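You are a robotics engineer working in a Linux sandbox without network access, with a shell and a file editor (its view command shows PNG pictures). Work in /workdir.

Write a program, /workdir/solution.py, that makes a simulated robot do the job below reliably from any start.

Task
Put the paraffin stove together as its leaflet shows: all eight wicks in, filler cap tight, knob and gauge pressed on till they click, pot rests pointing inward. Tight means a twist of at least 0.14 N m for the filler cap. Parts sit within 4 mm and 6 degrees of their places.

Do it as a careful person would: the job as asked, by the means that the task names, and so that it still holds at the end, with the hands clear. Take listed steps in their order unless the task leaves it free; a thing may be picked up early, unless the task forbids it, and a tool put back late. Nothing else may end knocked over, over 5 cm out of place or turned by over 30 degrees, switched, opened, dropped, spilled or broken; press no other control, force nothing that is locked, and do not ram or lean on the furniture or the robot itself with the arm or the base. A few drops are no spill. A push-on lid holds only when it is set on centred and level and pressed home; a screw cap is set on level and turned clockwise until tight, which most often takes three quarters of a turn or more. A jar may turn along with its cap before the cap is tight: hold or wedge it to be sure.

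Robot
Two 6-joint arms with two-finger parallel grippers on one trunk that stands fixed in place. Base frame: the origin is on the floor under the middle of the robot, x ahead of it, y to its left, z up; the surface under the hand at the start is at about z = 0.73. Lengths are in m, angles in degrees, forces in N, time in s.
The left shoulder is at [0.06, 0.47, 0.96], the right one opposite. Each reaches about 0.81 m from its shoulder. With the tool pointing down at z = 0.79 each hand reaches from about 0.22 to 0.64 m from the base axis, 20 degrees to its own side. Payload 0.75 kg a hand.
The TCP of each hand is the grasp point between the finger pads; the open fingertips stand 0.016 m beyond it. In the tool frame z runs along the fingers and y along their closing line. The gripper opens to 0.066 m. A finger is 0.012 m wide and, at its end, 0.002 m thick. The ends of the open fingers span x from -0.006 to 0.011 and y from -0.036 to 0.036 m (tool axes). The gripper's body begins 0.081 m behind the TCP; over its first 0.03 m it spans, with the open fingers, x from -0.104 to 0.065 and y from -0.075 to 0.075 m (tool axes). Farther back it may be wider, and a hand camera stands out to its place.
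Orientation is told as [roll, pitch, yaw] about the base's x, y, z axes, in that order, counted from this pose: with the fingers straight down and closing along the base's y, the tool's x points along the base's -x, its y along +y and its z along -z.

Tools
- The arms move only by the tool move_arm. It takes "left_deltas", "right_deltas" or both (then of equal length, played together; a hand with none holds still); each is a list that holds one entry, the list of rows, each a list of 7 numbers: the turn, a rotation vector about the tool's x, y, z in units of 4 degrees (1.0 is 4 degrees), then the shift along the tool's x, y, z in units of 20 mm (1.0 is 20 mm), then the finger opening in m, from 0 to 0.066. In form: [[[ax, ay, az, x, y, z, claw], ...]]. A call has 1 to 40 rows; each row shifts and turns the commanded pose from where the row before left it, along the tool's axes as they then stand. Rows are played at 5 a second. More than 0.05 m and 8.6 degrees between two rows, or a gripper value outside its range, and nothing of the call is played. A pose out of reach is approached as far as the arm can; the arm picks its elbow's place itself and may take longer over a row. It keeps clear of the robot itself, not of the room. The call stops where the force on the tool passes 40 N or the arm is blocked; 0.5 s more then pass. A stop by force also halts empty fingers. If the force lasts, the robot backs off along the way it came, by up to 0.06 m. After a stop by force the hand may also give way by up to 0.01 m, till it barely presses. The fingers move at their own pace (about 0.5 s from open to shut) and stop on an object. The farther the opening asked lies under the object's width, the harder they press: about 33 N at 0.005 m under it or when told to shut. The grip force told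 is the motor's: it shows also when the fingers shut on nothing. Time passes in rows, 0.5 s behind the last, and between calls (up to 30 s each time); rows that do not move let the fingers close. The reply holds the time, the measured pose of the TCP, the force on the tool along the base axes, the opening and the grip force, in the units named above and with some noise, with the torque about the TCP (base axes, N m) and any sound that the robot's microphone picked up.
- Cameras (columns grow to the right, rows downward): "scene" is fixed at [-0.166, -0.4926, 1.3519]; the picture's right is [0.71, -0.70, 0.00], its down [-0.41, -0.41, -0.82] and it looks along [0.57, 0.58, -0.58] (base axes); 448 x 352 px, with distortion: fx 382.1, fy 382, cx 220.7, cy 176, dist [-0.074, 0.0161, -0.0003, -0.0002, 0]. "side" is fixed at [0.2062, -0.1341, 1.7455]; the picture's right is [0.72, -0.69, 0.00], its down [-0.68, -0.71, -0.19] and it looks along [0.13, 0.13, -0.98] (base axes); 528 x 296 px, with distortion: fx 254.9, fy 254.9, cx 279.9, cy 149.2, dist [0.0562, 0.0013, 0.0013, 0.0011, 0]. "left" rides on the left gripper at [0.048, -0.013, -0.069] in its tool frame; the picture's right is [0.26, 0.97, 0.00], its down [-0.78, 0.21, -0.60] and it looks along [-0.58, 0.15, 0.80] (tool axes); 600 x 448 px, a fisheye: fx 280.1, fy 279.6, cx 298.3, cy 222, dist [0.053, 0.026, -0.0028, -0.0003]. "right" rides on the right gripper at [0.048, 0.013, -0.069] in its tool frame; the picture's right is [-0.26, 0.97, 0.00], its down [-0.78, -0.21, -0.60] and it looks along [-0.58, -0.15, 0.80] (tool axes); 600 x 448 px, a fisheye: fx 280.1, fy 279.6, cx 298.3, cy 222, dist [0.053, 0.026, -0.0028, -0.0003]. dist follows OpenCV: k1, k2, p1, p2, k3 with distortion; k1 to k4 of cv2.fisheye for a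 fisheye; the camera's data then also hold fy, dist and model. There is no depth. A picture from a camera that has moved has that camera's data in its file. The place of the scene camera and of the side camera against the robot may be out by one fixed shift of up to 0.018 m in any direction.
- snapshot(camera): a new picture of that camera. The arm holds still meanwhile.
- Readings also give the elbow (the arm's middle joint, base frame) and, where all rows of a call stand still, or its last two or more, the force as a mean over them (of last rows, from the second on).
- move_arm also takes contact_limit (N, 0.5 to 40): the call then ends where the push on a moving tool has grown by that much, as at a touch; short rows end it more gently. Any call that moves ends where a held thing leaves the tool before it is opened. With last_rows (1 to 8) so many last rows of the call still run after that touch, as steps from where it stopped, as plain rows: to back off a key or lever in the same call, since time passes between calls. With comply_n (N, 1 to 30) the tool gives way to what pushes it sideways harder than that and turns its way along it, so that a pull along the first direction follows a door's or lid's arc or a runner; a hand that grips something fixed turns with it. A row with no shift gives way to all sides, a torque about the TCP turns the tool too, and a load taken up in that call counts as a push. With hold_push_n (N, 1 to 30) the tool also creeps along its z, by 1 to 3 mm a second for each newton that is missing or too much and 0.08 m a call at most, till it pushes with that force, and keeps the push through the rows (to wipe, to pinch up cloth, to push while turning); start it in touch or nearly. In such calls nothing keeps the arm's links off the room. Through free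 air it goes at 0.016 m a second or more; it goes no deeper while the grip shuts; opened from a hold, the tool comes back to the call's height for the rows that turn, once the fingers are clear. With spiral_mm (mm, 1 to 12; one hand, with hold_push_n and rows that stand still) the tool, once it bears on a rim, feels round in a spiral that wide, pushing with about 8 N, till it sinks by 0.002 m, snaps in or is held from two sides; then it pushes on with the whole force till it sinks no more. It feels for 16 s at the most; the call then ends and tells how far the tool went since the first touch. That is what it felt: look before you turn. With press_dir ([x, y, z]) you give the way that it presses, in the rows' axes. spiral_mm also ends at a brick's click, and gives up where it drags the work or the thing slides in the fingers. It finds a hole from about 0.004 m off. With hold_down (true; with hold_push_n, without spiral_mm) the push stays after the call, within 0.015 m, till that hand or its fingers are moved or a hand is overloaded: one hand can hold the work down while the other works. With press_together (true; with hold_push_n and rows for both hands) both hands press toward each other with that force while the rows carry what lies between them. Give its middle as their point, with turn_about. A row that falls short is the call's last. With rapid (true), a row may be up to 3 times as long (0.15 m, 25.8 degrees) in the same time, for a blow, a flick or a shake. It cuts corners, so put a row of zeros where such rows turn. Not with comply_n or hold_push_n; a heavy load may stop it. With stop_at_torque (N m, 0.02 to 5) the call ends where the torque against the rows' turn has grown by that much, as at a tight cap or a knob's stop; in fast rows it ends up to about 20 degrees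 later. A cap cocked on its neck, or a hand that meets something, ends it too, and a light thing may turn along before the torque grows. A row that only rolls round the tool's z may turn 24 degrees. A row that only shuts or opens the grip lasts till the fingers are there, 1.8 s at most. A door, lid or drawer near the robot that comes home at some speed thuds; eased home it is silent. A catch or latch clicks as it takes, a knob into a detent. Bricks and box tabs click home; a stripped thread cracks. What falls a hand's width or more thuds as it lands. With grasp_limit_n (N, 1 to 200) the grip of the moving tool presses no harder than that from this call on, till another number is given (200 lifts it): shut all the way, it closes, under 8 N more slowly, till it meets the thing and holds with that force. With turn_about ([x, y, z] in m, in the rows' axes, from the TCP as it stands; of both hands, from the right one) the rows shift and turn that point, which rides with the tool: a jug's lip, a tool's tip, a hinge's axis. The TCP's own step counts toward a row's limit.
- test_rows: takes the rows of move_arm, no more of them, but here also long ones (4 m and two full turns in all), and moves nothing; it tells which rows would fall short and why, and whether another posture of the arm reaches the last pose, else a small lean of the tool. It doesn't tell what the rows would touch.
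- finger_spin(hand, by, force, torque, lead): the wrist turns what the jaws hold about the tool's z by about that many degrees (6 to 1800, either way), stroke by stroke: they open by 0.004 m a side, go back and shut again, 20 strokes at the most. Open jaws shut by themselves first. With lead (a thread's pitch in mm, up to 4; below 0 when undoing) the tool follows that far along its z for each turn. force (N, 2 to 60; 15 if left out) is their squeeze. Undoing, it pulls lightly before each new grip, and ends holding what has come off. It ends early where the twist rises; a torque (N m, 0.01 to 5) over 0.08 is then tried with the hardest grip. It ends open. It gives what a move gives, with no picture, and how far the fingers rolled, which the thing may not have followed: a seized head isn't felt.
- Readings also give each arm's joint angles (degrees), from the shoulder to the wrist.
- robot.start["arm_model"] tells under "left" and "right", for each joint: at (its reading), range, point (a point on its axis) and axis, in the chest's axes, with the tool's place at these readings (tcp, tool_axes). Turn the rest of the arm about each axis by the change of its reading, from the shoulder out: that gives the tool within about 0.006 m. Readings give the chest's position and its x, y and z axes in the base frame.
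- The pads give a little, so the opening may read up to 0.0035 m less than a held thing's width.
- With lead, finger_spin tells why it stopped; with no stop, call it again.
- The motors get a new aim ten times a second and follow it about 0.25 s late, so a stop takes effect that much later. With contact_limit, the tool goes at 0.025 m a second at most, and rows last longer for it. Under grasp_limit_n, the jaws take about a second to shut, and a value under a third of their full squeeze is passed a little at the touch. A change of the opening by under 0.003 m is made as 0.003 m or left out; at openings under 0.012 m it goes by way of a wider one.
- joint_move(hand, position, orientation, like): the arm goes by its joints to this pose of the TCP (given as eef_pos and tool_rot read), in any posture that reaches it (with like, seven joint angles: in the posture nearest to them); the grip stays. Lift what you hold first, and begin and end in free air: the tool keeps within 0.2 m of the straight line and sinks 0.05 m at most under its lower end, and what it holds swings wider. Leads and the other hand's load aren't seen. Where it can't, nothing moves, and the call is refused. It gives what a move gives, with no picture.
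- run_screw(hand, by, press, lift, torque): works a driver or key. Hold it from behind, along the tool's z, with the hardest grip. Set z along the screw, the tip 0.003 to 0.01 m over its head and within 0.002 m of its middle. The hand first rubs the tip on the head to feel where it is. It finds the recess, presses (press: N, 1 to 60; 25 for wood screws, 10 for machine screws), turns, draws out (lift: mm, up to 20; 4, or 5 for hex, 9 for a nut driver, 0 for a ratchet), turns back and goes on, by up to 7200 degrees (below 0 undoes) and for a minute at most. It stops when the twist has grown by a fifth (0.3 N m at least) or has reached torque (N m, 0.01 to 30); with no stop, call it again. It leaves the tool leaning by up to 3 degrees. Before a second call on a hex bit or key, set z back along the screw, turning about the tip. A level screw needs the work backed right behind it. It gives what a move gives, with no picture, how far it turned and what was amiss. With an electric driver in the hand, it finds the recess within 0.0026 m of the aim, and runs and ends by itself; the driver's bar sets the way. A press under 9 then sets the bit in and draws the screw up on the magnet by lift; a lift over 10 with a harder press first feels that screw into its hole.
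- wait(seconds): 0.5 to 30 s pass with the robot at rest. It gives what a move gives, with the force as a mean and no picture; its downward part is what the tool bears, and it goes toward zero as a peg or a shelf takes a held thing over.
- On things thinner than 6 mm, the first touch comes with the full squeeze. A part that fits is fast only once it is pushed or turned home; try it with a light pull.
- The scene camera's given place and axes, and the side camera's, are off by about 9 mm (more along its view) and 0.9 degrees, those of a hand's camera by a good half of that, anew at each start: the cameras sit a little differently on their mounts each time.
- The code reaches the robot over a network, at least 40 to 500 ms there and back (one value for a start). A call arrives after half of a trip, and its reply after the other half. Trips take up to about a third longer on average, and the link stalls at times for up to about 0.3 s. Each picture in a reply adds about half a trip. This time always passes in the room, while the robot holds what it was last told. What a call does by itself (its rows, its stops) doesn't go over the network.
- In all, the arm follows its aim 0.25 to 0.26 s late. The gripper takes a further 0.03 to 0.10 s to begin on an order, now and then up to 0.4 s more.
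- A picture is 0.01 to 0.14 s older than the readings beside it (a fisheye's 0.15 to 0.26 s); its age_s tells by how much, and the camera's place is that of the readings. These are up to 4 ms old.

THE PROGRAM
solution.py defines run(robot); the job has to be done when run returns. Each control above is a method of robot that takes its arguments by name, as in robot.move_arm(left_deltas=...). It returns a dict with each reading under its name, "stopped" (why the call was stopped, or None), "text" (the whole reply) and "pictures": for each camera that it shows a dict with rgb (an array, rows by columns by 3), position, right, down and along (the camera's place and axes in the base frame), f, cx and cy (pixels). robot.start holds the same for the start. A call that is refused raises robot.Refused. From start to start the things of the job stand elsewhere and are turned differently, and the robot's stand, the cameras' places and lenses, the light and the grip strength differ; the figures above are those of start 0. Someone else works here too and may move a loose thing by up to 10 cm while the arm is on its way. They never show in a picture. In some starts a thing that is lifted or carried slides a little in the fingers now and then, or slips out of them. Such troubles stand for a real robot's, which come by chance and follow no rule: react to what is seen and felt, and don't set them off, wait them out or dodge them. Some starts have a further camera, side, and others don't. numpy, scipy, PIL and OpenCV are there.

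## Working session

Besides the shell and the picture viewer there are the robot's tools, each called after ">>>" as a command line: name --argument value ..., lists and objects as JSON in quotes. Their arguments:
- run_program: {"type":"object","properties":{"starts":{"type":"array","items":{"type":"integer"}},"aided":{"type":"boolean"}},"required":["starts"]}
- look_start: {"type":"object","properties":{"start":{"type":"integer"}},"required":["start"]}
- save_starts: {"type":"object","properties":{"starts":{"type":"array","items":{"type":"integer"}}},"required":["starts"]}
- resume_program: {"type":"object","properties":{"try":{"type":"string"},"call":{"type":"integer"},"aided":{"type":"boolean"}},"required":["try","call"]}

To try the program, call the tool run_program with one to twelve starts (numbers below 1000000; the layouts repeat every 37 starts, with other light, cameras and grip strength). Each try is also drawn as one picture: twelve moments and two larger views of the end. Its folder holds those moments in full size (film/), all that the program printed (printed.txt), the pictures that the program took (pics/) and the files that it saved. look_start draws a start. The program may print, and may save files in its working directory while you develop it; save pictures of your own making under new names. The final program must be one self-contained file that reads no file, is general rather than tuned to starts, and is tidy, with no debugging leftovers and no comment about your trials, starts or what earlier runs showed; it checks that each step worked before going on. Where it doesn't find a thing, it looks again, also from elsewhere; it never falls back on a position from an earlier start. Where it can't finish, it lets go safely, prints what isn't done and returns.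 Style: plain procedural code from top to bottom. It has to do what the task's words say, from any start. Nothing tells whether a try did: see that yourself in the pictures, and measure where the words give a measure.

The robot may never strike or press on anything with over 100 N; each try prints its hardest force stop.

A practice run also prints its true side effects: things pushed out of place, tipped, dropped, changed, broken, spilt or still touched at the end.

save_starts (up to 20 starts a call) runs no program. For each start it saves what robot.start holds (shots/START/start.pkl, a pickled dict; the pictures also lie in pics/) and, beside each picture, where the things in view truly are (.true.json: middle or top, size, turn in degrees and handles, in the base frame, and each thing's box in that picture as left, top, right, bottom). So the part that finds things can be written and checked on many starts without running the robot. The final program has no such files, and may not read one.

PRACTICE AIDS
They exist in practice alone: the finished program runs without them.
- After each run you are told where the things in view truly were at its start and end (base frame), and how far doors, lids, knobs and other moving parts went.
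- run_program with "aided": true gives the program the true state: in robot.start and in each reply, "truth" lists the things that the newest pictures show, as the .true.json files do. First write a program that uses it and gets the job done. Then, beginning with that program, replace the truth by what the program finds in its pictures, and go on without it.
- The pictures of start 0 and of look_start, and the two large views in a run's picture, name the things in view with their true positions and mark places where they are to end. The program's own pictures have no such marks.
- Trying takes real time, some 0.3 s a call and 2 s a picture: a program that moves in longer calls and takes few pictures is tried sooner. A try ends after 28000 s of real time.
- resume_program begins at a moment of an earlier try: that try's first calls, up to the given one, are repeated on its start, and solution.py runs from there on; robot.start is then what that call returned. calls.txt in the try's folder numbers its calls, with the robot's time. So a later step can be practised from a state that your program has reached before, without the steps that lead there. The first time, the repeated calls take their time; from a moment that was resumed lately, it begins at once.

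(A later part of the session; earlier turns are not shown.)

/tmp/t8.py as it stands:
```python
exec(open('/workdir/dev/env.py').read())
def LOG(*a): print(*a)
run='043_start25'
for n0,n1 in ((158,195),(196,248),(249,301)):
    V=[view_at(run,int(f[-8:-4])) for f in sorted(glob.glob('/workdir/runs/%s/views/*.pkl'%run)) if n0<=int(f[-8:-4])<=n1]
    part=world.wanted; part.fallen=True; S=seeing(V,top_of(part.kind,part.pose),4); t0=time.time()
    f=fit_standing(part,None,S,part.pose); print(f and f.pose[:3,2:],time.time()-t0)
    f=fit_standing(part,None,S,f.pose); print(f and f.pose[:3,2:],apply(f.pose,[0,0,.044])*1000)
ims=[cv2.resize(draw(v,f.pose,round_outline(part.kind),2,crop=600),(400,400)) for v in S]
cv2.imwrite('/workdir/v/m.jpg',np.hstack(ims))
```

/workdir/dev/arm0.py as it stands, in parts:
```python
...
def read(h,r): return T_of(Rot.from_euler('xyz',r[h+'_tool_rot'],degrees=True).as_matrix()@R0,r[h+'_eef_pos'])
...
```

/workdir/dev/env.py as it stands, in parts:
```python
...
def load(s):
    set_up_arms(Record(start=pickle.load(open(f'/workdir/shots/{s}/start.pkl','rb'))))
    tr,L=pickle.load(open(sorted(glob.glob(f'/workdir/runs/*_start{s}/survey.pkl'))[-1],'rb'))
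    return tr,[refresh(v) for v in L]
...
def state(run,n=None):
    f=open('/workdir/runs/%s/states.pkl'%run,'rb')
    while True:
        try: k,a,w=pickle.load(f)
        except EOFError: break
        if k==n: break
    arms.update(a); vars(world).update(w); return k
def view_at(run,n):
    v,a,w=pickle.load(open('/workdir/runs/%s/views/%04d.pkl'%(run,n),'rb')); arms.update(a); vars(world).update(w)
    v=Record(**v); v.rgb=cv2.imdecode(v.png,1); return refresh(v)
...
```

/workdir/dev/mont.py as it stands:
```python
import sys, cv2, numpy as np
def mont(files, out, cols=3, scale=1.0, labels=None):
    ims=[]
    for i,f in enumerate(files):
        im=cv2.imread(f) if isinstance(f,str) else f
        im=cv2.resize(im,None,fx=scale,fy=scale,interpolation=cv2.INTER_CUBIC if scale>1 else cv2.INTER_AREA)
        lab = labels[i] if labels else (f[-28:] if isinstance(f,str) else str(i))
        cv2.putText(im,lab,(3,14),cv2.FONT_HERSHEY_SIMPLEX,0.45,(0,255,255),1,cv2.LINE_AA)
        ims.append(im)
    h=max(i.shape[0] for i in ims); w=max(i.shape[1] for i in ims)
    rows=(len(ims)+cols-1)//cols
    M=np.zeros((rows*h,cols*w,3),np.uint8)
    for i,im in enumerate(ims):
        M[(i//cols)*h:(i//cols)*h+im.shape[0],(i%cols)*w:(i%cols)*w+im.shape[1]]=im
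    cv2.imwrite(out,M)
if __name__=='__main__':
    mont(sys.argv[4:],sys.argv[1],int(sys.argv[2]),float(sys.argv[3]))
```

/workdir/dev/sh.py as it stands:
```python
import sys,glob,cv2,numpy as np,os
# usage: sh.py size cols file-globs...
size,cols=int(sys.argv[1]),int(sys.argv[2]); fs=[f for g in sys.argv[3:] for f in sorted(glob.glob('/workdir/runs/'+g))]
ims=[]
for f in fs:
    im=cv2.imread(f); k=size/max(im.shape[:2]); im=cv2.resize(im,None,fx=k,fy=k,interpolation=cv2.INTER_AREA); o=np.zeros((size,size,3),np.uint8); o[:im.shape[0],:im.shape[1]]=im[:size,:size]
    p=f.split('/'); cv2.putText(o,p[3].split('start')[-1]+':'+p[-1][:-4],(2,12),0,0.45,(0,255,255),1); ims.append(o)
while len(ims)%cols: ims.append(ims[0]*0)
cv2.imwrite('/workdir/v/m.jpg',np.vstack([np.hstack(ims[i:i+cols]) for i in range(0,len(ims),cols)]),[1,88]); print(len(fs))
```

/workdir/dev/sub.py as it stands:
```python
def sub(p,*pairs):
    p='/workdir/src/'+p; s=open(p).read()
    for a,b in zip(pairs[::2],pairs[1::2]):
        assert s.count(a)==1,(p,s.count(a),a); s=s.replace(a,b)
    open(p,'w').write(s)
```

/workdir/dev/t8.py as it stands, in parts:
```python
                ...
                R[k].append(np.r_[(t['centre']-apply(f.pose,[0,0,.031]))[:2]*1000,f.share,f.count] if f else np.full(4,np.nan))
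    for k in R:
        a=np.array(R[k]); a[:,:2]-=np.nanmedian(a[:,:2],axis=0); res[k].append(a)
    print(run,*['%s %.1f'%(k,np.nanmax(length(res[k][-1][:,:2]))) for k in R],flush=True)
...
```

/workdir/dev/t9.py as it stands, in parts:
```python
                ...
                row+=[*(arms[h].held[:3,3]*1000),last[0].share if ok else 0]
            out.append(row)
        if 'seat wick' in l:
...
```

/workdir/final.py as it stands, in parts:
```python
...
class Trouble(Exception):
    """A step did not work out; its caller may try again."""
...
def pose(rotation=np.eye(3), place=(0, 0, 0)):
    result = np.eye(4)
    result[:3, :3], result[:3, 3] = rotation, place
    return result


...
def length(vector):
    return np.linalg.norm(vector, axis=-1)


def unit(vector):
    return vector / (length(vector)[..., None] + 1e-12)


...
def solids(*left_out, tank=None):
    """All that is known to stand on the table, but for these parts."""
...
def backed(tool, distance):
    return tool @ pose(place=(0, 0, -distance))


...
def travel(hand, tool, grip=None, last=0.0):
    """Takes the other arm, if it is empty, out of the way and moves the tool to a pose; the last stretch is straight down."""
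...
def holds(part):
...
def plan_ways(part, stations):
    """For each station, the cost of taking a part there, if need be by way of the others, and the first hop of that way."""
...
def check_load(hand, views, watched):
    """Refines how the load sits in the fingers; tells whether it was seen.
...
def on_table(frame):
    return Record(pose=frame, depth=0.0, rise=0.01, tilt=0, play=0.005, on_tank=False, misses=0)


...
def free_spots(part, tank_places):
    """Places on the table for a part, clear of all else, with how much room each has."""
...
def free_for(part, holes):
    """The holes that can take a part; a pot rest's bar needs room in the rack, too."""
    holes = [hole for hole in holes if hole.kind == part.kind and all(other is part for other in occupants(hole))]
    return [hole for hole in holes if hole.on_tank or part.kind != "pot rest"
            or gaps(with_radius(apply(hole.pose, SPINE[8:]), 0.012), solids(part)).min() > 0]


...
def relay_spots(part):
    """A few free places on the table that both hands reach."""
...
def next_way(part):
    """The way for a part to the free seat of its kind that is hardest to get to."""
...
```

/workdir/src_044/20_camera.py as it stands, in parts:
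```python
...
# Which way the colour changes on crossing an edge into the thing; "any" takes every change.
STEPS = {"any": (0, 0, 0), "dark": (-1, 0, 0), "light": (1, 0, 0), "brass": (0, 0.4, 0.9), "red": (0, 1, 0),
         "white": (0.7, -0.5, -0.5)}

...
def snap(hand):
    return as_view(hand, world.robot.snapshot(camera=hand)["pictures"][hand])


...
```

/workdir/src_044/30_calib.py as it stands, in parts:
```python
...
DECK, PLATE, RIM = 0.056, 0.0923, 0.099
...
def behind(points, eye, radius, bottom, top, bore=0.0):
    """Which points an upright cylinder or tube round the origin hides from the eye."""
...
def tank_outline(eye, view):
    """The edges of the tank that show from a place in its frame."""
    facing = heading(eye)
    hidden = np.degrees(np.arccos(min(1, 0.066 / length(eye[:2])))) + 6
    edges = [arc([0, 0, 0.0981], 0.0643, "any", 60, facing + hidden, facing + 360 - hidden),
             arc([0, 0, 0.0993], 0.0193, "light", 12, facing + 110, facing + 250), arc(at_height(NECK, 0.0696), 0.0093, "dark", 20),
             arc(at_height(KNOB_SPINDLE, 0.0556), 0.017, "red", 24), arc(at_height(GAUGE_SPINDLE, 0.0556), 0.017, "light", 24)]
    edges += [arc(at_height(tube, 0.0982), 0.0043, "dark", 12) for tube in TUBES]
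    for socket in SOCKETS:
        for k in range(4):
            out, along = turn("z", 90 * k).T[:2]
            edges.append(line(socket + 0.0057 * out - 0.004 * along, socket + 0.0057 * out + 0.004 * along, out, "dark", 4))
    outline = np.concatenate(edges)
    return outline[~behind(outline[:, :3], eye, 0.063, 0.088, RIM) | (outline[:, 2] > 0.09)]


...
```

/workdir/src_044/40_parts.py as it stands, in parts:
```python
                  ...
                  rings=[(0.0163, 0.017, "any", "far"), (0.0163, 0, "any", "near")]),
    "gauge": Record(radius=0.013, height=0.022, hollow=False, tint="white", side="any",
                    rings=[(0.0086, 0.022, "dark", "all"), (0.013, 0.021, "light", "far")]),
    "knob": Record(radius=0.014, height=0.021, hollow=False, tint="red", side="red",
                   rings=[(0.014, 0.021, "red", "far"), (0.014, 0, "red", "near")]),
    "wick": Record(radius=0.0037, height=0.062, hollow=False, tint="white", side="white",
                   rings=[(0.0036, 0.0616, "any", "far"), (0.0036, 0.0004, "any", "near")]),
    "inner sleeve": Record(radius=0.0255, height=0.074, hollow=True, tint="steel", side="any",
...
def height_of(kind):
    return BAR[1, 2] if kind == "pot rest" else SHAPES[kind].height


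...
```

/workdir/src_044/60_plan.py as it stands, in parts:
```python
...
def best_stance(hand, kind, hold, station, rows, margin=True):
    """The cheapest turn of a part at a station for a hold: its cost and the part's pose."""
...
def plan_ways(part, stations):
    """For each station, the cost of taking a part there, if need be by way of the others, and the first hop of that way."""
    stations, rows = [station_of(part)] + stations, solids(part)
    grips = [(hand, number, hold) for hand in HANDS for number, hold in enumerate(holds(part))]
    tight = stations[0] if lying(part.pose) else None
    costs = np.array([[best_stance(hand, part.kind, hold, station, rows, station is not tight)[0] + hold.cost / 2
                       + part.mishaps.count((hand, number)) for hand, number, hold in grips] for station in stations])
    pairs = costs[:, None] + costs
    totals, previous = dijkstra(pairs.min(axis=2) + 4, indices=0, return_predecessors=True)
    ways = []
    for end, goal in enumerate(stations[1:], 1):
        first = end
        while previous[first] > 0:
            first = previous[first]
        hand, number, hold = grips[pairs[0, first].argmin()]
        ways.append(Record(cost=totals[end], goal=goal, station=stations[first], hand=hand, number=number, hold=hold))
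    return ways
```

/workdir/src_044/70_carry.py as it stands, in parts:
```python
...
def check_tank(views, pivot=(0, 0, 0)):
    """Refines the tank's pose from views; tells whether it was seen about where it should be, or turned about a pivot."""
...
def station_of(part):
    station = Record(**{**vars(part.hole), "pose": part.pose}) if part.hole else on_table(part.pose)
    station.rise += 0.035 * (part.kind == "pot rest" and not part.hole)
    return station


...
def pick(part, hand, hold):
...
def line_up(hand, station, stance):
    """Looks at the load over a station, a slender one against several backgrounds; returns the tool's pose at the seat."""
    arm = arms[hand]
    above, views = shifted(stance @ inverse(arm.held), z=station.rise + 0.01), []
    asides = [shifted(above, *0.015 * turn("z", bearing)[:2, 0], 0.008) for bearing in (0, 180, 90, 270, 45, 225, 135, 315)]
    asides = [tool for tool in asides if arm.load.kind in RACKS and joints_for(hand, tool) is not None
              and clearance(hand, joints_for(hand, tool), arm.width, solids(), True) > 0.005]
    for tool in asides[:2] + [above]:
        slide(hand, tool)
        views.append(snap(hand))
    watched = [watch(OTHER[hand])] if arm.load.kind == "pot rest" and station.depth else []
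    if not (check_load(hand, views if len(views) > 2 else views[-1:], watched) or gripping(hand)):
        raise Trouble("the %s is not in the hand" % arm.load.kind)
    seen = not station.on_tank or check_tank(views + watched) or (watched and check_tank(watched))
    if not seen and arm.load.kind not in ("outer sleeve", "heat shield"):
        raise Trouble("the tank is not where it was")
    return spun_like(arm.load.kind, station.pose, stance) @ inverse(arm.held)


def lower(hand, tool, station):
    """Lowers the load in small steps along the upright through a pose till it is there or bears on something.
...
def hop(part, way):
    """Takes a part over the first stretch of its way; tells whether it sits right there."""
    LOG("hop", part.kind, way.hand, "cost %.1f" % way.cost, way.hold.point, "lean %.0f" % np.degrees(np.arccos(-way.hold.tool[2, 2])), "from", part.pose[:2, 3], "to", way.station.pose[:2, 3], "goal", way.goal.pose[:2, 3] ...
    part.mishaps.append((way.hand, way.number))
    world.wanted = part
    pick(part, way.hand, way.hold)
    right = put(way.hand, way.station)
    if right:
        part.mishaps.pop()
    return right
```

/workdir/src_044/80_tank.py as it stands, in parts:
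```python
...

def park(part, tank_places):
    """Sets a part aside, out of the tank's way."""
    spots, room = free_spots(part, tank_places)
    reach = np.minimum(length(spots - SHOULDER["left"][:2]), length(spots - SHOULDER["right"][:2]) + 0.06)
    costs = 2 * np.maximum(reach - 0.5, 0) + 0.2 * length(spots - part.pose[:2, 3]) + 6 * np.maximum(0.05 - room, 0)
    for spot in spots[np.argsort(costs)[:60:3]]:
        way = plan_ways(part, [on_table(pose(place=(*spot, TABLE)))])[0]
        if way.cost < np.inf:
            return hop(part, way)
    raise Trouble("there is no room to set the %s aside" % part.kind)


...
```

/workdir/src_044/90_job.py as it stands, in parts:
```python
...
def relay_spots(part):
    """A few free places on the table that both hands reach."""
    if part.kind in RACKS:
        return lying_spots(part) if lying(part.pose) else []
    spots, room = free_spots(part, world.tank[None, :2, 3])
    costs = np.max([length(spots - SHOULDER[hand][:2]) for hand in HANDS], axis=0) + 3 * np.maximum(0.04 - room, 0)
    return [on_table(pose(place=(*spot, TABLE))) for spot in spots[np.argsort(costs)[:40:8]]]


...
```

```bash
cd /workdir/dev; sed -i 's/            out.append(row)/            out.append(row)\n            if min(row[3],row[7])<0.6 or length(np.subtract(row[:3],row[4:7]))>0.4: print(r,n,np.array(row),l[:90])/' t9.py; python3 t9.py; grep -h "load wick" ../runs/04[14]*/log.txt | awk '{print $4}' | cut -d/ -f1 | sort -n | head -20 | tr '\n' ' '
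```

```text
044_start38 609 [13.21 -0.17 65.79  0.54 13.16 -0.15 65.82  0.52]  609    load wick 0.54/19 [-0.2 -1.2 -0.   1.4 -0.2  0. ] truth-est [-4.6  1.9  0.2] tilt 
044_start40 370 [28.61 -0.57 61.12  0.61 28.6  -0.57 61.09  0.56]  370    load wick 0.61/20 [-0.4 -2.5 -0.   2.2 -0.6 -0. ] truth-est [-4.2 -3.7 -0.3] tilt 
044_start41 456 [11.96 -0.46 67.31  0.65 11.9  -0.46 67.31  0.59]  456    load wick 0.65/22 [-0.779  0.565  0.15  -0.552 -0.461 -0.025] truth-est [-1.8  0.3
044_start41 498 [ 2.89  0.   66.65  0.    2.89  0.   66.65  0.  ]  498    load wick 0.50/16 [1.2 0.2 0.1 0.2 1.4 0. ] truth-est [-1.4  0.7 -0.9] tilt 1

044_start41 544 [ 3.17  0.   66.58  0.    3.17  0.   66.58  0.  ]  544    load wick 0.48/15 [ 0.323 -0.785 -0.053  0.436 -0.084 -0.013] truth-est [-2.3  1. 
044_start41 587 [ 1.73  0.   66.13  0.    1.73  0.   66.13  0.  ]  587    load wick 0.45/14 [ 0.694 -0.037  0.076  0.093  0.81   0.006] truth-est [-1.6  1. 
044_start42 414 [29.28  0.76 60.42  0.81 29.58  0.75 60.04  0.72]  414    load wick 0.81/29 [ 1.1 -1.9 -0.1  1.3  0.8 -0.1] truth-est [-3.1 -3.4  0.3] tilt 
044_start43 307 [28.53 -0.04 60.97  0.69 28.68 -0.1  60.55  0.62]  307    load wick 0.69/24 [ 0.3 -2.7 -0.1  2.1 -0.  -0.1] truth-est [ 2.6  0.3 -1.2] tilt 
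044_start43 380 [19.45  0.42 63.62  0.58 27.04 -0.52 61.17  0.58]  380    load wick 0.58/19 [ 0.5 -1.  -0.   1.   0.4  0. ] truth-est [ 1.5 -0.  -1.3] tilt 
044_start43 416 [29.81  0.4  61.33  0.71 29.88  0.34 61.14  0.59]  416    load wick 0.71/25 [ 1.  -2.1 -0.1  1.9  0.4 -0.1] truth-est [ 2.4  0.6 -0.9] tilt 
044_start44 530 [10.02 -0.31 67.28  0.52  9.9  -0.32 67.3   0.53]  530    load wick 0.52/17 [-0.751 -0.51   0.348  0.154 -0.313 -0.03 ] truth-est [ 0.6  2.4
56 foot diff [0.05 0.28 8.04] share 0.7965331034298743 0.758996873442915 0.0 0.0
57 56 57 [ 0.96  0.9  -1.48  1.    0.89 -1.72] [0.26 0.14 1.04 0.   0.08 0.9 ]
0.45 0.48 0.49 0.50 0.52 0.53 0.54 0.56 0.57 0.58 0.61 0.63 0.65 0.65 0.68 0.68 0.68 0.69 0.69 0.70 
```

```bash
cd /workdir; python3 dev/sh.py 400 4 '044_start41/show/0498_load*' '044_start41/show/0544_load*' '044_start41/show/0587_load*' '044_start43/show/0380_load*' '044_start43/show/0416_load*' '044_start44/show/0530_load*' '044_start38/show/0609_load*' '044_start40/show/0370_load*'
```

```text
8
```

View /workdir/v/m.jpg

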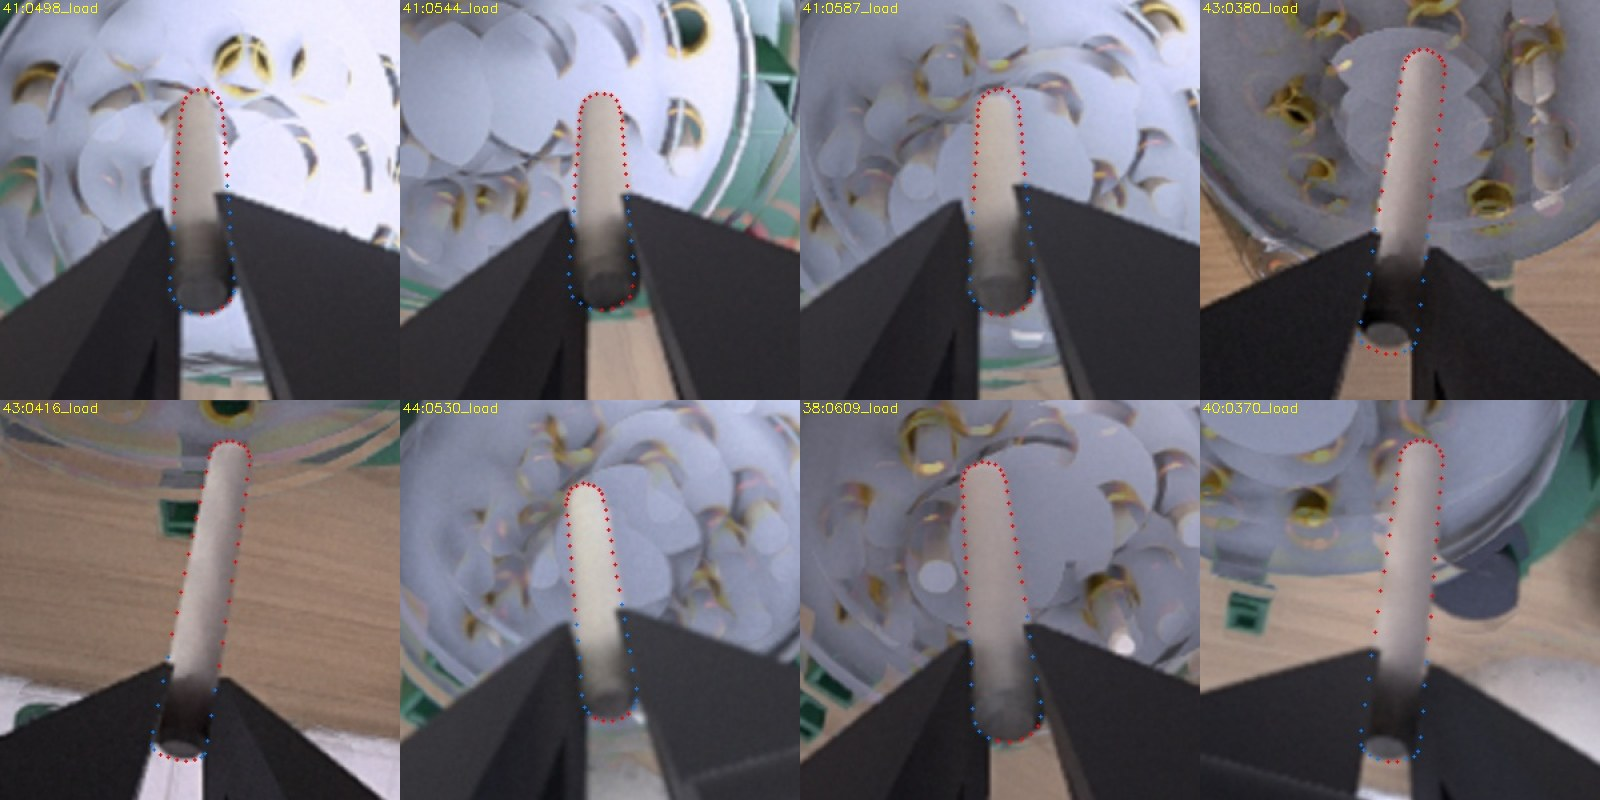

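```bash
cd /workdir/dev; cat > t9.py <<'EOF'
from env import *
import re,os,copy
far=[(0.0036, 0.0616, "any", "far"), (0.0036, 0.0004, "any", "near")]; al=[(0.0036, 0.0616, "any", "all"), (0.0036, 0.0004, "any", "near")]
variants=[(far,'white'),(al,'white'),(far,'any'),(al,'any')]
out=[]
import env
_fp=env.fit_part; last=[None]
def fp(*a):
    last[0]=_fp(*a); return last[0]
env.fit_part=fp
for run in sorted(glob.glob('/workdir/runs/04[14]*')):
    r=run[14:]
    for l in open(run+'/log.txt'):
        if 'load wick' in l:
            n=int(l.split()[0]); V=[view_at(r,k) for k in (n-4,n-2,n) if os.path.exists(run+'/views/%04d.pkl'%k)]
            h=V[-1].hand; held=arms[h].held.copy(); row=[]
            for rr,side in variants:
                SHAPES['wick'].rings=rr; SHAPES['wick'].side=side; arms[h].held=held.copy(); ok=check_load(h,V if len(V)>2 else V[-1:],[])
                row.append([*((arms[h].held-held)[:3,3]*1000),last[0].share if ok else 0])
            row=np.array(row); out.append(row)
            if length(row[:,:3]-row[0,:3]).max()>0.8: print(r,n,row.ravel())
a=np.array(out); print(len(a),'share',a[:,:,3].mean(0),a[:,:,3].min(0))
EOF
time python3 t9.py
```

```text
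041_start29 395 [ 0.    0.    0.    0.   10.77 -1.8  -6.12  0.52 -1.88  0.15  1.01  0.89 -1.89  0.14  0.96  0.85]
041_start29 475 [ 1.25 -0.88 -0.43  0.56  0.    0.    0.    0.    1.31 -0.7  -0.44  0.83  1.29 -0.69 -0.42  0.77]
044_start43 380 [-0.94  0.42  0.3   0.58  6.66 -0.52 -2.14  0.58 -0.93  0.42  0.45  1.   -0.84  0.39  0.17  0.82]
152 share [0.85 0.8  0.95 0.9 ] [0.   0.   0.77 0.72]
real	1m14.568s
user	1m9.246s
sys	0m0.490s
```

```bash
cd /workdir/dev; python3 - <<'EOF'
s=open('t8.py').read()
i=s.index('variants='); j=s.index('res={')
s=s[:i]+'''al=[(0.0036, 0.0616, "any", "all"), (0.0036, 0.0004, "any", "near")]
variants={'white':(al,'white'),'any':(al,'any')}
'''+s[j:]
s=s.replace("SHAPES['wick'].rings=r","SHAPES['wick'].rings,SHAPES['wick'].side=r").replace("    for k in R:\n        a=","    if np.isnan(R['white']).any(): print('nan',E,np.isnan(np.array(R['white'])[:,0]).nonzero())\n    for k in R:\n        a=")
open('t8.py','w').write(s)
EOF
python3 t8.py | tail -24
```

```text
041_start13 white 1.0 any 1.0
nan [356, 398, 438, 474, 511, 548, 584, 620] (array([3]),)
041_start25 white 1.8 any 1.6
041_start26 white 2.0 any 2.0
nan [306, 345, 377, 414, 453, 489, 530, 578, 615] (array([1, 2]),)
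041_start27 white 1.3 any 2.5
041_start29 white 1.6 any 1.5
041_start30 white 1.6 any 1.8
041_start31 white 1.0 any 1.0
041_start32 white 1.4 any 1.5
041_start33 white 0.9 any 0.7
041_start34 white 2.1 any 2.3
041_start35 white 1.0 any 1.6
041_start9 white 1.6 any 1.7
044_start37 white 1.6 any 1.6
044_start38 white 1.0 any 1.0
044_start40 white 2.4 any 2.3
044_start41 white 1.0 any 1.2
044_start42 white 2.5 any 2.9
044_start43 white 2.7 any 2.7
044_start44 white 1.4 any 1.8
white 308 nan 3 med 0.60 p90 1.35 >3: 0 share 0.8639274304502951 0.5263157894736842
any 308 nan 0 med 0.65 p90 1.56 >3: 0 share 0.8856731817258132 0.631578947368421
```

```bash
cd /workdir/dev; cat sub.py; cat > /tmp/e1.py <<'EOF'
import sys; sys.path.insert(0,'/workdir/dev')
from sub import sub
sub('40_parts.py','''tint="white", side="white",
                   rings=[(0.0036, 0.0616, "any", "far"),''','''tint="white", side="any",
                   rings=[(0.0036, 0.0616, "any", "all"),''')
sub('20_camera.py','''"red": (0, 1, 0),
         "white": (0.7, -0.5, -0.5)}''','''"red": (0, 1, 0)}''')
sub('30_calib.py','''    outline = np.concatenate(edges)
    return outline[~behind(outline[:, :3], eye, 0.063, 0.088, RIM) | (outline[:, 2] > 0.09)]''',
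'''    outline = np.concatenate(edges)
    outline = outline[unit(eye - outline[:, :3])[:, 2] > 0.17]
    return outline[~behind(outline[:, :3], eye, 0.063, 0.088, RIM) | (outline[:, 2] > 0.09)]''')
sub('60_plan.py','''    costs = np.array([[best_stance(hand, part.kind, hold, station, rows, station is not tight)[0] + hold.cost / 2
                       + part.mishaps.count((hand, number)) for hand, number, hold in grips] for station in stations])''',
'''    fussy = 4 if height_of(part.kind) < 0.03 else 0.5
    costs = np.array([[best_stance(hand, part.kind, hold, station, rows, station is not tight)[0]
                       + hold.cost * (fussy if station.on_tank else 0.5) + 3 * part.mishaps.count((hand, number, station.on_tank))
                       for hand, number, hold in grips] for station in stations])''',
'''    """For each station, the cost of taking a part there, if need be by way of the others, and the first hop of that way."""
''','''    """For each station, the cost of taking a part there, if need be by way of the others, and the first hop of that way.

    A low part is best held upright at its seat, since a leaning hand's camera does not see over the burner.
    """
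''')
sub('70_carry.py','''    part.mishaps.append((way.hand, way.number))
    world.wanted = part
    pick(part, way.hand, way.hold)
''','''    part.mishaps.append((way.hand, way.number, station_of(part).on_tank))
    world.wanted = part
    pick(part, way.hand, way.hold)
    part.mishaps[-1] = way.hand, way.number, way.station.on_tank
''','''    if not seen and arm.load.kind not in ("outer sleeve", "heat shield"):
        raise Trouble("the tank is not where it was")
''','''    if not seen and arm.load.kind not in ("outer sleeve", "heat shield"):
        travel(hand, backed(above, 0.07))
        if not check_tank([snap(hand)]):
            raise Trouble("the tank is not where it was")
        travel(hand, above, last=0.015)
''')
EOF
python3 /tmp/e1.py; grep -n '"white"' ../src/*.py | cut -c1-150
```

```text
def sub(p,*pairs):
    p='/workdir/src/'+p; s=open(p).read()
    for a,b in zip(pairs[::2],pairs[1::2]):
        assert s.count(a)==1,(p,s.count(a),a); s=s.replace(a,b)
    open(p,'w').write(s)
../src/20_camera.py:6:         "red": ((-0.15, 0.85, 0.08), (1.0, 0.4, 0.3)), "white": ((0.45, 0.03, 0.06), (0.4, 0.1, 0.12)),
../src/40_parts.py:10:    "gauge": Record(radius=0.013, height=0.022, hollow=False, tint="white", side="any",
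../src/40_parts.py:14:    "wick": Record(radius=0.0037, height=0.062, hollow=False, tint="white", side="any",
../src/40_parts.py:22:    "heat shield": Record(radius=0.0605, height=0.088, hollow=True, tint="white", side="any",
../src/40_parts.py:110:        white = mean_likeness(views, "white", xs, ys, TABLE + 0.066)
```

```bash
cd /workdir/dev; cat > t10.py <<'EOF'
from env import *
import env
env.LOG=print
for r,n in [('044_start39',k) for k in (258,311,380,449,476,546)]+[('044_start37',179)]:
    v=view_at(r,n); print(r,n,check_tank([v]))
state('044_start39',248)
p=[p for p in world.parts if p.kind=='knob'][0]; p.mishaps=[]; p.goal=None
w=next_way(p); print(w.cost,w.hand,w.station.pose[:3,3],np.degrees(np.arccos(-w.hold.tool[2,2])))
EOF
python3 t10.py; cat t2.py
```

```text
   tank 0.85/34 [-0.37  0.9  -0.59  0.19]
044_start39 258 True
   tank 0.79/22 [0.15 0.7  0.19 0.11]
044_start39 311 True
   tank 0.69/22 [0.19 0.83 0.2  0.21]
044_start39 380 False
   tank 0.85/22 [0.15 0.58 0.07 0.22]
044_start39 449 True
   tank 0.85/34 [-0.6   0.87 -1.01  0.12]
044_start39 476 True
   tank 0.86/31 [-0.71  1.89 -0.49  0.19]
044_start39 546 True
   tank 0.55/24 [ 0.57  0.33  0.55 -0.31]
044_start37 179 False
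20.363011012966663 right [ 0.47 -0.01  0.79] 50.0
exec(open('/workdir/dev/env.py').read())
import os
rng=np.random.default_rng(int(os.environ.get('SEED',0)))
def hop(part,way):
    print(' %s:%s%.0f/%d%s'%(part.kind[:2],way.hand[0],way.cost,np.degrees(np.arccos(-way.hold.tool[2,2])),'' if way.station is way.goal else '>'),end='')
    s=way.station; part.pose=s.pose; part.hole=s if s.depth else None
    if not s.depth: part.pose=shifted(part.pose,*rng.normal(0,0.002,2))
    return True
def pull_tank(shift):
    plan=plan_pull(shift)
    if plan.cost==np.inf: raise Trouble('no hold on tank')
    hand,hold=plan.hand,plan.hold; print(' P%s%d'%(hand[0],np.degrees(np.arccos(-hold.tool[2,2])).round()),end='')
    d=world.tank[:2,:3]@(hold.point*[1,1,0]); yaw=0.5*wrap(heading(shift)-heading(d),180)*min(length(shift)/0.085,1)+rng.normal(0,2)
    move_tank(shifted(world.tank,*shift+rng.normal(0,0.004,2))@pose(turn('z',yaw),hold.point*[1,1,0])@pose(place=-hold.point*[1,1,0]))
def screw_cap(part): plan_screwing(); return True
def survey(): pass
MISHAPS=0; world.robot=Record(Refused=Trouble)
for s in map(int,sys.argv[1:]):
    a,w=pickle.load(open(f'/workdir/dev/worlds/{s}.pkl','rb')); arms.update(a); vars(world).update(w)
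    t0=time.time(); print(s,world.tank[:2,3],end='')
    try: assemble()
    except Trouble as e: print(' !!!',e,end='')
    print(' ->',world.tank[:2,3],'(%.0fs)'%(time.time()-t0),flush=True)
```

```bash
cd /workdir/dev; cat > t10.py <<'EOF'
from env import *
state('044_start39',248)
p=[p for p in world.parts if p.kind=='knob'][0]; p.mishaps=[]; p.goal=None
S=[station_of(p)]+free_for(p,world.seats)+relay_spots(p); rows=solids(p)
for s in S:
    print(s.pose[:2,3],*[np.array([best_stance(h,p.kind,hold,s,rows)[0] for hold in holds(p)]).round(1) for h in HANDS])
sp,room=free_spots(p,world.tank[None,:2,3]); print(len(sp)); 
im=np.zeros((90,60),int)
for q in sp: im[int((q[1]+.45)*100+.5)%90,int((q[0]-.2)*100+.5)]=1
print('\n'.join(''.join('#' if c else '.' for c in r) for r in im.T[::-2][5:]))
EOF
python3 t10.py
```

```text
[ 0.66 -0.09] [inf inf inf inf inf inf inf inf] [inf inf inf inf inf inf inf 3.3]
[ 0.47 -0.01] [3.7 4.7 inf inf 0.  inf inf inf] [1.  inf inf inf 0.4 0.1 0.1 0.3]
[ 0.57 -0.  ] [inf inf inf inf inf inf inf inf] [inf inf inf inf inf inf  1. inf]
[0.57 0.03] [inf inf inf inf inf inf inf inf] [inf inf inf inf inf inf inf inf]
[ 0.58 -0.02] [inf inf inf inf inf inf inf inf] [inf inf inf inf inf 1.5 0.8 inf]
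[0.59 0.02] [inf inf inf inf inf inf inf inf] [inf inf inf inf inf inf inf inf]
[ 0.56 -0.01] [inf inf inf inf inf inf inf inf] [inf inf inf inf inf 1.2 1.3 inf]
1125
..........................................................................................
..........................................................................................
#####..........................###############################.................###########
#####..........................###############################.................###########
#####..........................###############################................############
####..........................#################################..............###.......###
##............................###################################..........####.........##
#.............................#######################################......###...........#
##............................############...........##############...........#.........##
##............................##########......................####.............#.......###
#.............................#########.........................#..............###########
##...................#################...........................#.............###########
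#####................#################...........................##...........############
#####................#...........................................####.........############
#####............................................................######.........##########
##..............................................................######..........##########
#...............................................................#######.........##########
#...............................................................########......############
####............................................................##########################
..........................................................................................
..........................................................................................
..........................................................................................
..........................................................................................
..........................................................................................
..........................................................................................
```

```bash
cd /workdir/dev; cat > /tmp/e1.py <<'EOF'
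import sys; sys.path.insert(0,'/workdir/dev')
from sub import sub
sub('80_tank.py','''def park(part, tank_places):''','''def cheapest_apart(spots, costs, count):
    """Stations on the table at the cheapest of these spots that lie well apart."""
    chosen = []
    for spot in spots[np.argsort(costs)]:
        if len(chosen) < count and all(length(spot - other) > 0.035 for other in chosen):
            chosen.append(spot)
    return [on_table(pose(place=(*spot, TABLE))) for spot in chosen]


def park(part, tank_places):''','''    for spot in spots[np.argsort(costs)[:60:3]]:
        way = plan_ways(part, [on_table(pose(place=(*spot, TABLE)))])[0]
''','''    for station in cheapest_apart(spots, costs, 40):
        way = plan_ways(part, [station])[0]
''')
sub('90_job.py','''    return [on_table(pose(place=(*spot, TABLE))) for spot in spots[np.argsort(costs)[:40:8]]]''','''    return cheapest_apart(spots, costs, 16)''',
'''"""A few free places on the table that both hands reach."""''','''"""Free places on the table to change the hold or the hand, above all those that both hands reach."""''')
EOF
python3 /tmp/e1.py; cat >> t10.py <<'EOF'
t=time.time();w=next_way(p); print(time.time()-t,w.cost,w.hand,w.station.pose[:3,3],np.degrees(np.arccos(-w.hold.tool[2,2])))
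EOF
python3 t10.py | grep -v '\.\.\.\.'; sed -i 's/vars(world).update(w)$/vars(world).update(w); world.wanted=None; [setattr(p,"fallen",False) for p in world.parts]/' t2.py;  (python3 t2.py $(seq 0 11) > /tmp/o1 2>&1 &  python3 t2.py $(seq 12 23) > /tmp/o2 2>&1; wait; cat /tmp/o1 /tmp/o2 | sed 's/ wi:[lr][0-9.]*\/[0-9]*\b/ w/g')
```

```text
[ 0.66 -0.09] [inf inf inf inf inf inf inf inf] [inf inf inf inf inf inf inf 3.3]
[ 0.47 -0.01] [3.7 4.7 inf inf 0.  inf inf inf] [1.  inf inf inf 0.4 0.1 0.1 0.3]
[ 0.57 -0.  ] [inf inf inf inf inf inf inf inf] [inf inf inf inf inf inf  1. inf]
[ 0.47 -0.11] [inf inf inf inf inf inf inf inf] [inf 0.5 0.  0.  1.6 inf inf inf]
[ 0.56 -0.04] [inf inf inf inf inf inf inf inf] [4.2 inf inf inf 1.9 0.1 4.6 inf]
[0.57 0.04] [inf inf inf inf inf inf inf inf] [inf inf inf inf inf inf inf inf]
[0.32 0.21] [0.1 0.  0.  0.4 0.6 1.  1.5 2.3] [inf inf inf inf inf inf inf inf]
[0.6  0.02] [inf inf inf inf inf inf inf inf] [inf inf inf inf inf inf inf inf]
[ 0.54 -0.07] [inf inf inf inf inf inf inf inf] [1.4 3.1 inf 1.9 0.  0.5 6.4 inf]
[ 0.51 -0.09] [inf inf inf inf inf inf inf inf] [inf 0.9 1.7 0.  0.  0.7 inf inf]
[ 0.6  -0.02] [inf inf inf inf inf inf inf inf] [inf inf inf inf inf inf 1.7 inf]
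[0.56 0.08] [2.1 inf inf inf 1.4 0.2 1.1 inf] [inf inf inf inf inf inf inf inf]
[ 0.63 -0.  ] [inf inf inf inf inf inf inf inf] [inf inf inf inf inf inf inf inf]
[0.36 0.22] [0.6 0.1 0.  0.4 0.9 1.1 1.8 3.3] [inf inf inf inf inf inf inf inf]
[ 0.44 -0.09] [inf inf inf inf inf inf inf inf] [0.9 0.1 0.6 0.3 0.4 1.4 inf inf]
[ 0.59 -0.06] [inf inf inf inf inf inf inf inf] [6.  inf inf inf inf 0.4 0.6 inf]
[0.6  0.06] [inf inf inf inf inf 1.7 1.  inf] [inf inf inf inf inf inf inf inf]
[ 0.54 -0.11] [inf inf inf inf inf inf inf inf] [1.1 1.4 4.8 1.5 0.1 0.2 1.1 inf]
1125
1.19478178024292 20.363011012966663 right [ 0.47 -0.01  0.79] 50.0
0 [ 0.55 -0.05] ou:l4/0 ca:l5/0 kn:l4/0 Pr8 Pr0 Pl0 ca:l5/0 ga:r4/0 kn:l4/0 w w w w w w w w in:l4/10 ou:l5/10 he:l4/0 fl:l6/10 po:r6/29 po:r6/19 po:r6/10 po:r13/68 -> [ 0.35 -0.02] (12s)
1 [0.6  0.03] fl:l4/0 ca:r4/0 kn:l4/0 Pr32 Pr16 Pl0 ca:r4/0 ga:r6/10 kn:l4/0 w w w w w w w w in:l4/10 ou:l4/0 he:l6/19 fl:l6/10 po:r9/10> po:l4/0 po:r9/52 po:r7/40 po:r9/52 -> [0.38 0.02] (11s)
2 [0.56 0.06] ca:l5/10 ga:l4/0 Pl8 Pl0 Pl0 ca:l6/0 ga:l4/0 kn:r20/50 w w w w w w w w in:l4/0 ou:l4/0 he:l4/0 fl:l4/0 po:r9/52 po:r9/19> po:l4/0 po:r6/29 po:r10/52 -> [0.4  0.04] (10s)
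3 [0.53 0.02] fl:l5/0 ca:l4/0 ga:l4/0 Pl8 Pl0 Pl0 Pl0 ca:l4/0 ga:l4/0 kn:l8/10 w w w w w w w w in:l4/0 ou:l4/0 he:l4/0 fl:l5/0 po:r9/10> po:r12/40> po:l5/19 po:r11/10> po:l6/10 po:l6/10 po:r22/59> po:r10/52 -> [0.35 0.07] (12s)
4 [ 0.49 -0.02] fl:l5/0 in:l4/0 ca:l5/10 Pr0 Pr0 ca:l4/0 ga:r6/0 kn:l4/0 w w w w w w w w in:l4/0 ou:l4/0 he:l4/0 fl:l6/0 po:r9/10> po:r11/0> po:r6/29 po:r11/10> po:l6/29 po:r5/10 po:r5/19 -> [0.36 0.01] (13s)
5 [0.56 0.06] ou:l4/0 in:l4/0 ca:l4/0 kn:l4/10 ga:l4/0 Pl8 Pl0 Pl0 ca:l4/0 ga:l4/0 kn:l5/10 w w w w w w w w in:l4/0 ou:l4/0 he:l4/0 fl:l4/0 po:r10/10> po:l6/10 po:r8/52 po:r8/50 po:r5/19 -> [0.33 0.09] (12s)
6 [0.51 0.13] fl:l4/0 kn:l4/0 Pl0 Pl0 ca:r4/0 ga:r9/10> ga:l5/10 kn:l4/0 w w w w w w w w in:l4/0 ou:l4/0 he:l4/0 fl:l4/0 po:l8/40 po:r8/50 po:r10/59 po:r8/52 -> [0.36 0.11] (12s)
7 [ 0.53 -0.  ] in:l4/0 kn:l5/0 ga:l5/10 Pl16 Pl0 Pl0 ca:l5/0 ga:l9/19 kn:l5/0 w w w w w w w w in:l4/0 ou:l4/0 he:l4/0 fl:l4/0 po:r9/19> po:l4/0 po:r9/52 po:r6/29 po:r9/52 -> [0.36 0.03] (12s)
8 [0.53 0.03] ca:l4/0 ga:l5/10 Pl8 Pl0 ca:l4/0 ga:l9/19 kn:l4/0 w w w w w w w w in:l4/0 ou:l4/0 he:l4/0 fl:l5/0 po:r10/10> po:l6/29 po:r10/59 po:r14/10> po:r8/40 po:r12/68 -> [0.4  0.03] (11s)
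9 [ 0.59 -0.1 ] he:l6/19 ou:l4/0 fl:l4/0 kn:r4/0 Pl40 Pl48 Pr24 Pr16 Pr0 ca:l11/19 ga:r5/0 kn:r7/10 w w w w w w w w in:l4/10 ou:l5/10 he:l4/0 fl:l6/10 po:r9/10> po:r12/0> po:r7/40 po:r11/10> po:l7/40 po:r5/19 po:r7/40 -> [0.4  0.01] (15s)
10 [0.58 0.05] ca:l4/0 kn:r5/10 ga:l4/10 Pl8 Pl0 Pl0 ca:l5/0 ga:l8/19 kn:r11/29 w w w w w w w w in:l4/0 ou:l4/0 he:l4/0 fl:l4/0 po:r9/52 po:r9/19> po:l4/0 po:r7/40 po:r10/52 -> [0.39 0.04] (12s)
11 [0.57 0.05] ou:l4/0 fl:l4/0 ca:l4/0 kn:l4/0 Pl16 Pl0 Pl0 ca:l4/0 ga:r8/19 kn:l4/0 w w w w w w w w in:l4/0 ou:l4/0 he:l4/0 fl:l4/0 po:r11/19> po:l6/19 po:r8/50 po:r8/52 po:r7/40 -> [0.39 0.08] (11s)
12 [0.51 0.12] fl:l4/0 ca:l4/0 ga:l4/0 Pl0 Pl0 Pl0 ca:l4/0 ga:l4/0 kn:l6/10 w w w w w w w w in:l4/0 ou:l4/0 he:l4/0 fl:l4/0 po:r10/19> po:l6/10 po:r8/52 po:r8/50 po:r8/52 -> [0.35 0.09] (11s)
13 [0.51 0.04] ca:l4/0 kn:l4/10 Pl0 Pl0 ca:l4/0 ga:l15/40 kn:l4/0 w w w w w w w w in:l4/0 ou:l4/0 he:l4/0 fl:l5/0 po:r9/19> po:l4/0 po:r8/52 po:r5/19 po:r8/52 -> [0.39 0.04] (12s)
14 [0.53 0.11] fl:l4/0 ca:l5/10 kn:l4/0 Pl0 Pl0 Pl0 ca:l7/0 ga:l5/10 kn:l4/0 w w w w w w w w in:l4/0 ou:l4/0 he:l4/0 fl:l4/0 po:r10/19> po:r14/52> po:l5/0 po:r10/29> po:l5/0 po:r6/40 po:l4/0 -> [0.36 0.13] (12s)
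15 [0.61 0.09] fl:l4/0 ca:l4/0 ga:l5/19 Pl16 Pl0 Pl0 ca:l4/0 ga:l8/19 kn:r12/0> kn:l8/19 w w w w w w w w in:l4/0 ou:l4/0 he:l6/29 fl:l5/0 po:r12/40> po:l6/29 po:r12/50> po:l4/0 po:r14/52> po:r7/40 po:r8/52 -> [0.45 0.08] (12s)
16 [ 0.54 -0.01] in:l4/0 Pr16 fl:l5/0 Pl8 Pl0 Pl0 ca:l4/0 ga:l7/19 kn:r13/29 w w w w w w w w in:l4/0 ou:l4/0 he:l4/0 fl:l5/0 po:r10/52 po:r10/29> po:r11/10> po:l7/19 po:r6/29 po:r7/40 -> [0.37 0.04] (14s)
17 [0.47 0.07] ga:l4/0 Pl0 Pl0 ca:l4/0 ga:l4/0 kn:r6/10 w w w w w w w w in:l4/0 ou:l4/0 he:l4/0 fl:l4/0 po:r9/10> po:l5/19 po:r11/29> po:l4/0 po:r15/52> po:r5/10 po:r10/52 -> [0.34 0.06] (11s)
18 [0.59 0.06] ou:l4/0 in:l4/0 kn:l5/10 ga:l4/0 Pl16 Pl0 Pl0 ca:l5/0 ga:l4/0 kn:l7/10 w w w w w w w w in:l4/0 ou:l4/0 he:l4/10 fl:l4/0 po:r13/29> po:l6/19 po:r16/52> po:l6/19 po:r10/52 po:r9/52 -> [0.4  0.09] (11s)
19 [0.56 0.21] in:l4/0 ca:l4/0 kn:l4/0 ga:l5/10 Pl0 Pl0 Pl0 ca:l4/0 ga:l6/0 kn:l4/0 w w w w w w w w in:l4/0 ou:l4/0 he:l4/0 fl:l6/0 po:l7/29 po:l8/29 po:l7/40 po:l14/50> po:l6/29 -> [0.34 0.2 ] (11s)
20 [0.54 0.05] ca:r4/10 ga:l4/0 Pl8 Pl0 ca:l11/29 ga:l4/0 kn:l6/10 w w w w w w w w in:l4/0 ou:l4/0 he:l4/0 fl:l4/0 po:r10/29> po:l4/0 po:r8/52 po:r6/29 po:r8/52 -> [0.37 0.06] (10s)
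21 [0.51 0.08] fl:l4/0 ca:l4/10 Pl0 Pl0 ca:l4/0 ga:r7/10 kn:l13/40> kn:l5/10 w w w w w w w w in:l4/0 ou:l4/0 he:l4/0 fl:l4/0 po:r11/10> po:r11/40> po:l6/19 po:r8/52 po:l6/19 po:r7/40 -> [0.37 0.08] (14s)
22 [0.56 0.16] fl:l5/10 kn:l5/0 ga:l4/0 Pl0 Pl0 Pl0 ca:l4/0 ga:l4/0 kn:l5/0 w w w w w w w w in:l4/0 ou:l4/0 he:l4/0 fl:l7/10 po:r11/40> po:l4/0 po:r10/29> po:l4/10 po:r6/40 po:r7/50 -> [0.35 0.12] (11s)
23 [0.56 0.  ] ou:l4/0 fl:l4/0 ca:l4/0 ga:l5/19 Pl16 Pl0 Pl0 ca:l4/0 ga:l4/0 kn:r10/0> kn:l5/10 w w w w w w w w in:l4/0 ou:l4/0 he:l4/0 fl:l4/0 po:r10/10> po:r14/68 po:l6/10 po:r10/10> po:l6/19 po:r8/40 -> [0.36 0.06] (15s)
```

```bash
cd /workdir/dev; cat > /tmp/e1.py <<'EOF'
import sys; sys.path.insert(0,'/workdir/dev')
from sub import sub
sub('90_job.py','''    costs = np.max([length(spots - SHOULDER[hand][:2]) for hand in HANDS], axis=0) + 3 * np.maximum(0.04 - room, 0)
    return cheapest_apart(spots, costs, 16)''','''    reaches, cramped = [length(spots - SHOULDER[hand][:2]) for hand in HANDS], 3 * np.maximum(0.04 - room, 0)
    return (cheapest_apart(spots, np.max(reaches, axis=0) + cramped, 10)
            + cheapest_apart(spots, length(spots - part.pose[:2, 3]) + 0.7 * np.min(reaches, axis=0) + cramped, 12))''',
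'''"""Free places on the table to change the hold or the hand, above all those that both hands reach."""''','''"""Free places on the table to change the hand or the hold: some that both hands reach, and some near the part."""''')
EOF
python3 /tmp/e1.py; python3 t10.py | grep -v '\.\.\.\.' | tail -15;  python3 t2.py 2 13 16 10 20 | sed 's/ wi:[lr][0-9.]*\/[0-9]*\b/ w/g'
```

```text
[0.56 0.08] [2.1 inf inf inf 1.4 0.2 1.1 inf] [inf inf inf inf inf inf inf inf]
[ 0.66 -0.09] [inf inf inf inf inf inf inf inf] [inf inf inf inf inf inf inf 3.3]
[ 0.63 -0.11] [inf inf inf inf inf inf inf inf] [inf inf inf inf inf inf 1.4 1.1]
[ 0.59 -0.12] [inf inf inf inf inf inf inf inf] [inf inf inf inf inf 0.8 0.6 0.9]
[ 0.61 -0.08] [inf inf inf inf inf inf inf inf] [inf inf inf inf inf 1.  0.8 1.9]
[ 0.64 -0.06] [inf inf inf inf inf inf inf inf] [inf inf inf inf inf inf 1.8 2.5]
[ 0.57 -0.09] [inf inf inf inf inf inf inf inf] [1.5 6.7 inf inf 0.5 0.1 0.2 inf]
[ 0.55 -0.12] [inf inf inf inf inf inf inf inf] [1.2 2.1 inf inf 0.8 0.2 0.4 inf]
[ 0.51 -0.12] [inf inf inf inf inf inf inf inf] [inf 0.6 0.2 0.5 0.1 0.4 inf inf]
[ 0.53 -0.09] [inf inf inf inf inf inf inf inf] [1.2 1.3 inf 0.2 0.  0.2 2.1 7.2]
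[ 0.59 -0.05] [inf inf inf inf inf inf inf inf] [inf inf inf inf inf 0.7 1.7 inf]
[ 0.66 -0.13] [inf inf inf inf inf inf inf inf] [inf inf inf inf inf inf inf 1.5]
[ 0.55 -0.06] [inf inf inf inf inf inf inf inf] [2.2 inf inf inf 0.2 0.1 5.2 inf]
1125
1.5092997550964355 20.363011012966663 right [ 0.47 -0.01  0.79] 50.0
2 [0.56 0.06] ca:l5/10 ga:l4/0 Pl8 fl:l4/0 Pl0 Pl0 ca:l5/0 ga:l4/0 kn:r20/50 w w w w w w w w in:l4/10 ou:l4/0 he:l4/0 fl:l5/0 po:r9/19> po:l4/0 po:r9/52 po:r6/29 po:r10/52 -> [0.39 0.03] (11s)
13 [0.51 0.04] ca:l4/0 kn:l4/10 Pl0 Pl0 ca:l4/0 ga:l15/40 kn:l4/0 w w w w w w w w in:l4/0 ou:l4/0 he:l4/0 fl:l5/0 po:r9/19> po:l4/0 po:r8/52 po:r5/19 po:r8/52 -> [0.39 0.04] (12s)
16 [ 0.54 -0.01] in:l4/0 Pr16 fl:l5/0 Pl8 Pl0 Pl0 ca:l4/0 ga:l7/19 kn:r11/19 w w w w w w w w in:l4/0 ou:l4/0 he:l4/0 fl:l5/0 po:r9/50 po:r9/19> po:l4/0 po:r5/19 po:r7/29 -> [0.38 0.04] (11s)
10 [0.58 0.05] ca:l4/0 kn:r5/10 ga:l4/10 Pl8 Pl0 Pl0 ca:l6/0 ga:l8/19 kn:r7/10 w w w w w w w w in:l4/0 ou:l4/0 he:l4/0 fl:l4/0 po:r10/59 po:r9/19> po:l4/0 po:r8/40 po:r15/52> po:r5/10 -> [0.38 0.04] (12s)
20 [0.54 0.05] ca:r4/10 ga:l4/0 Pl8 Pl0 ca:l11/29 ga:l4/0 kn:r6/10 w w w w w w w w in:l4/0 ou:l4/0 he:l4/0 fl:l4/0 po:r10/29> po:l4/0 po:r8/52 po:r6/29 po:r8/52 -> [0.37 0.06] (10s)
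```

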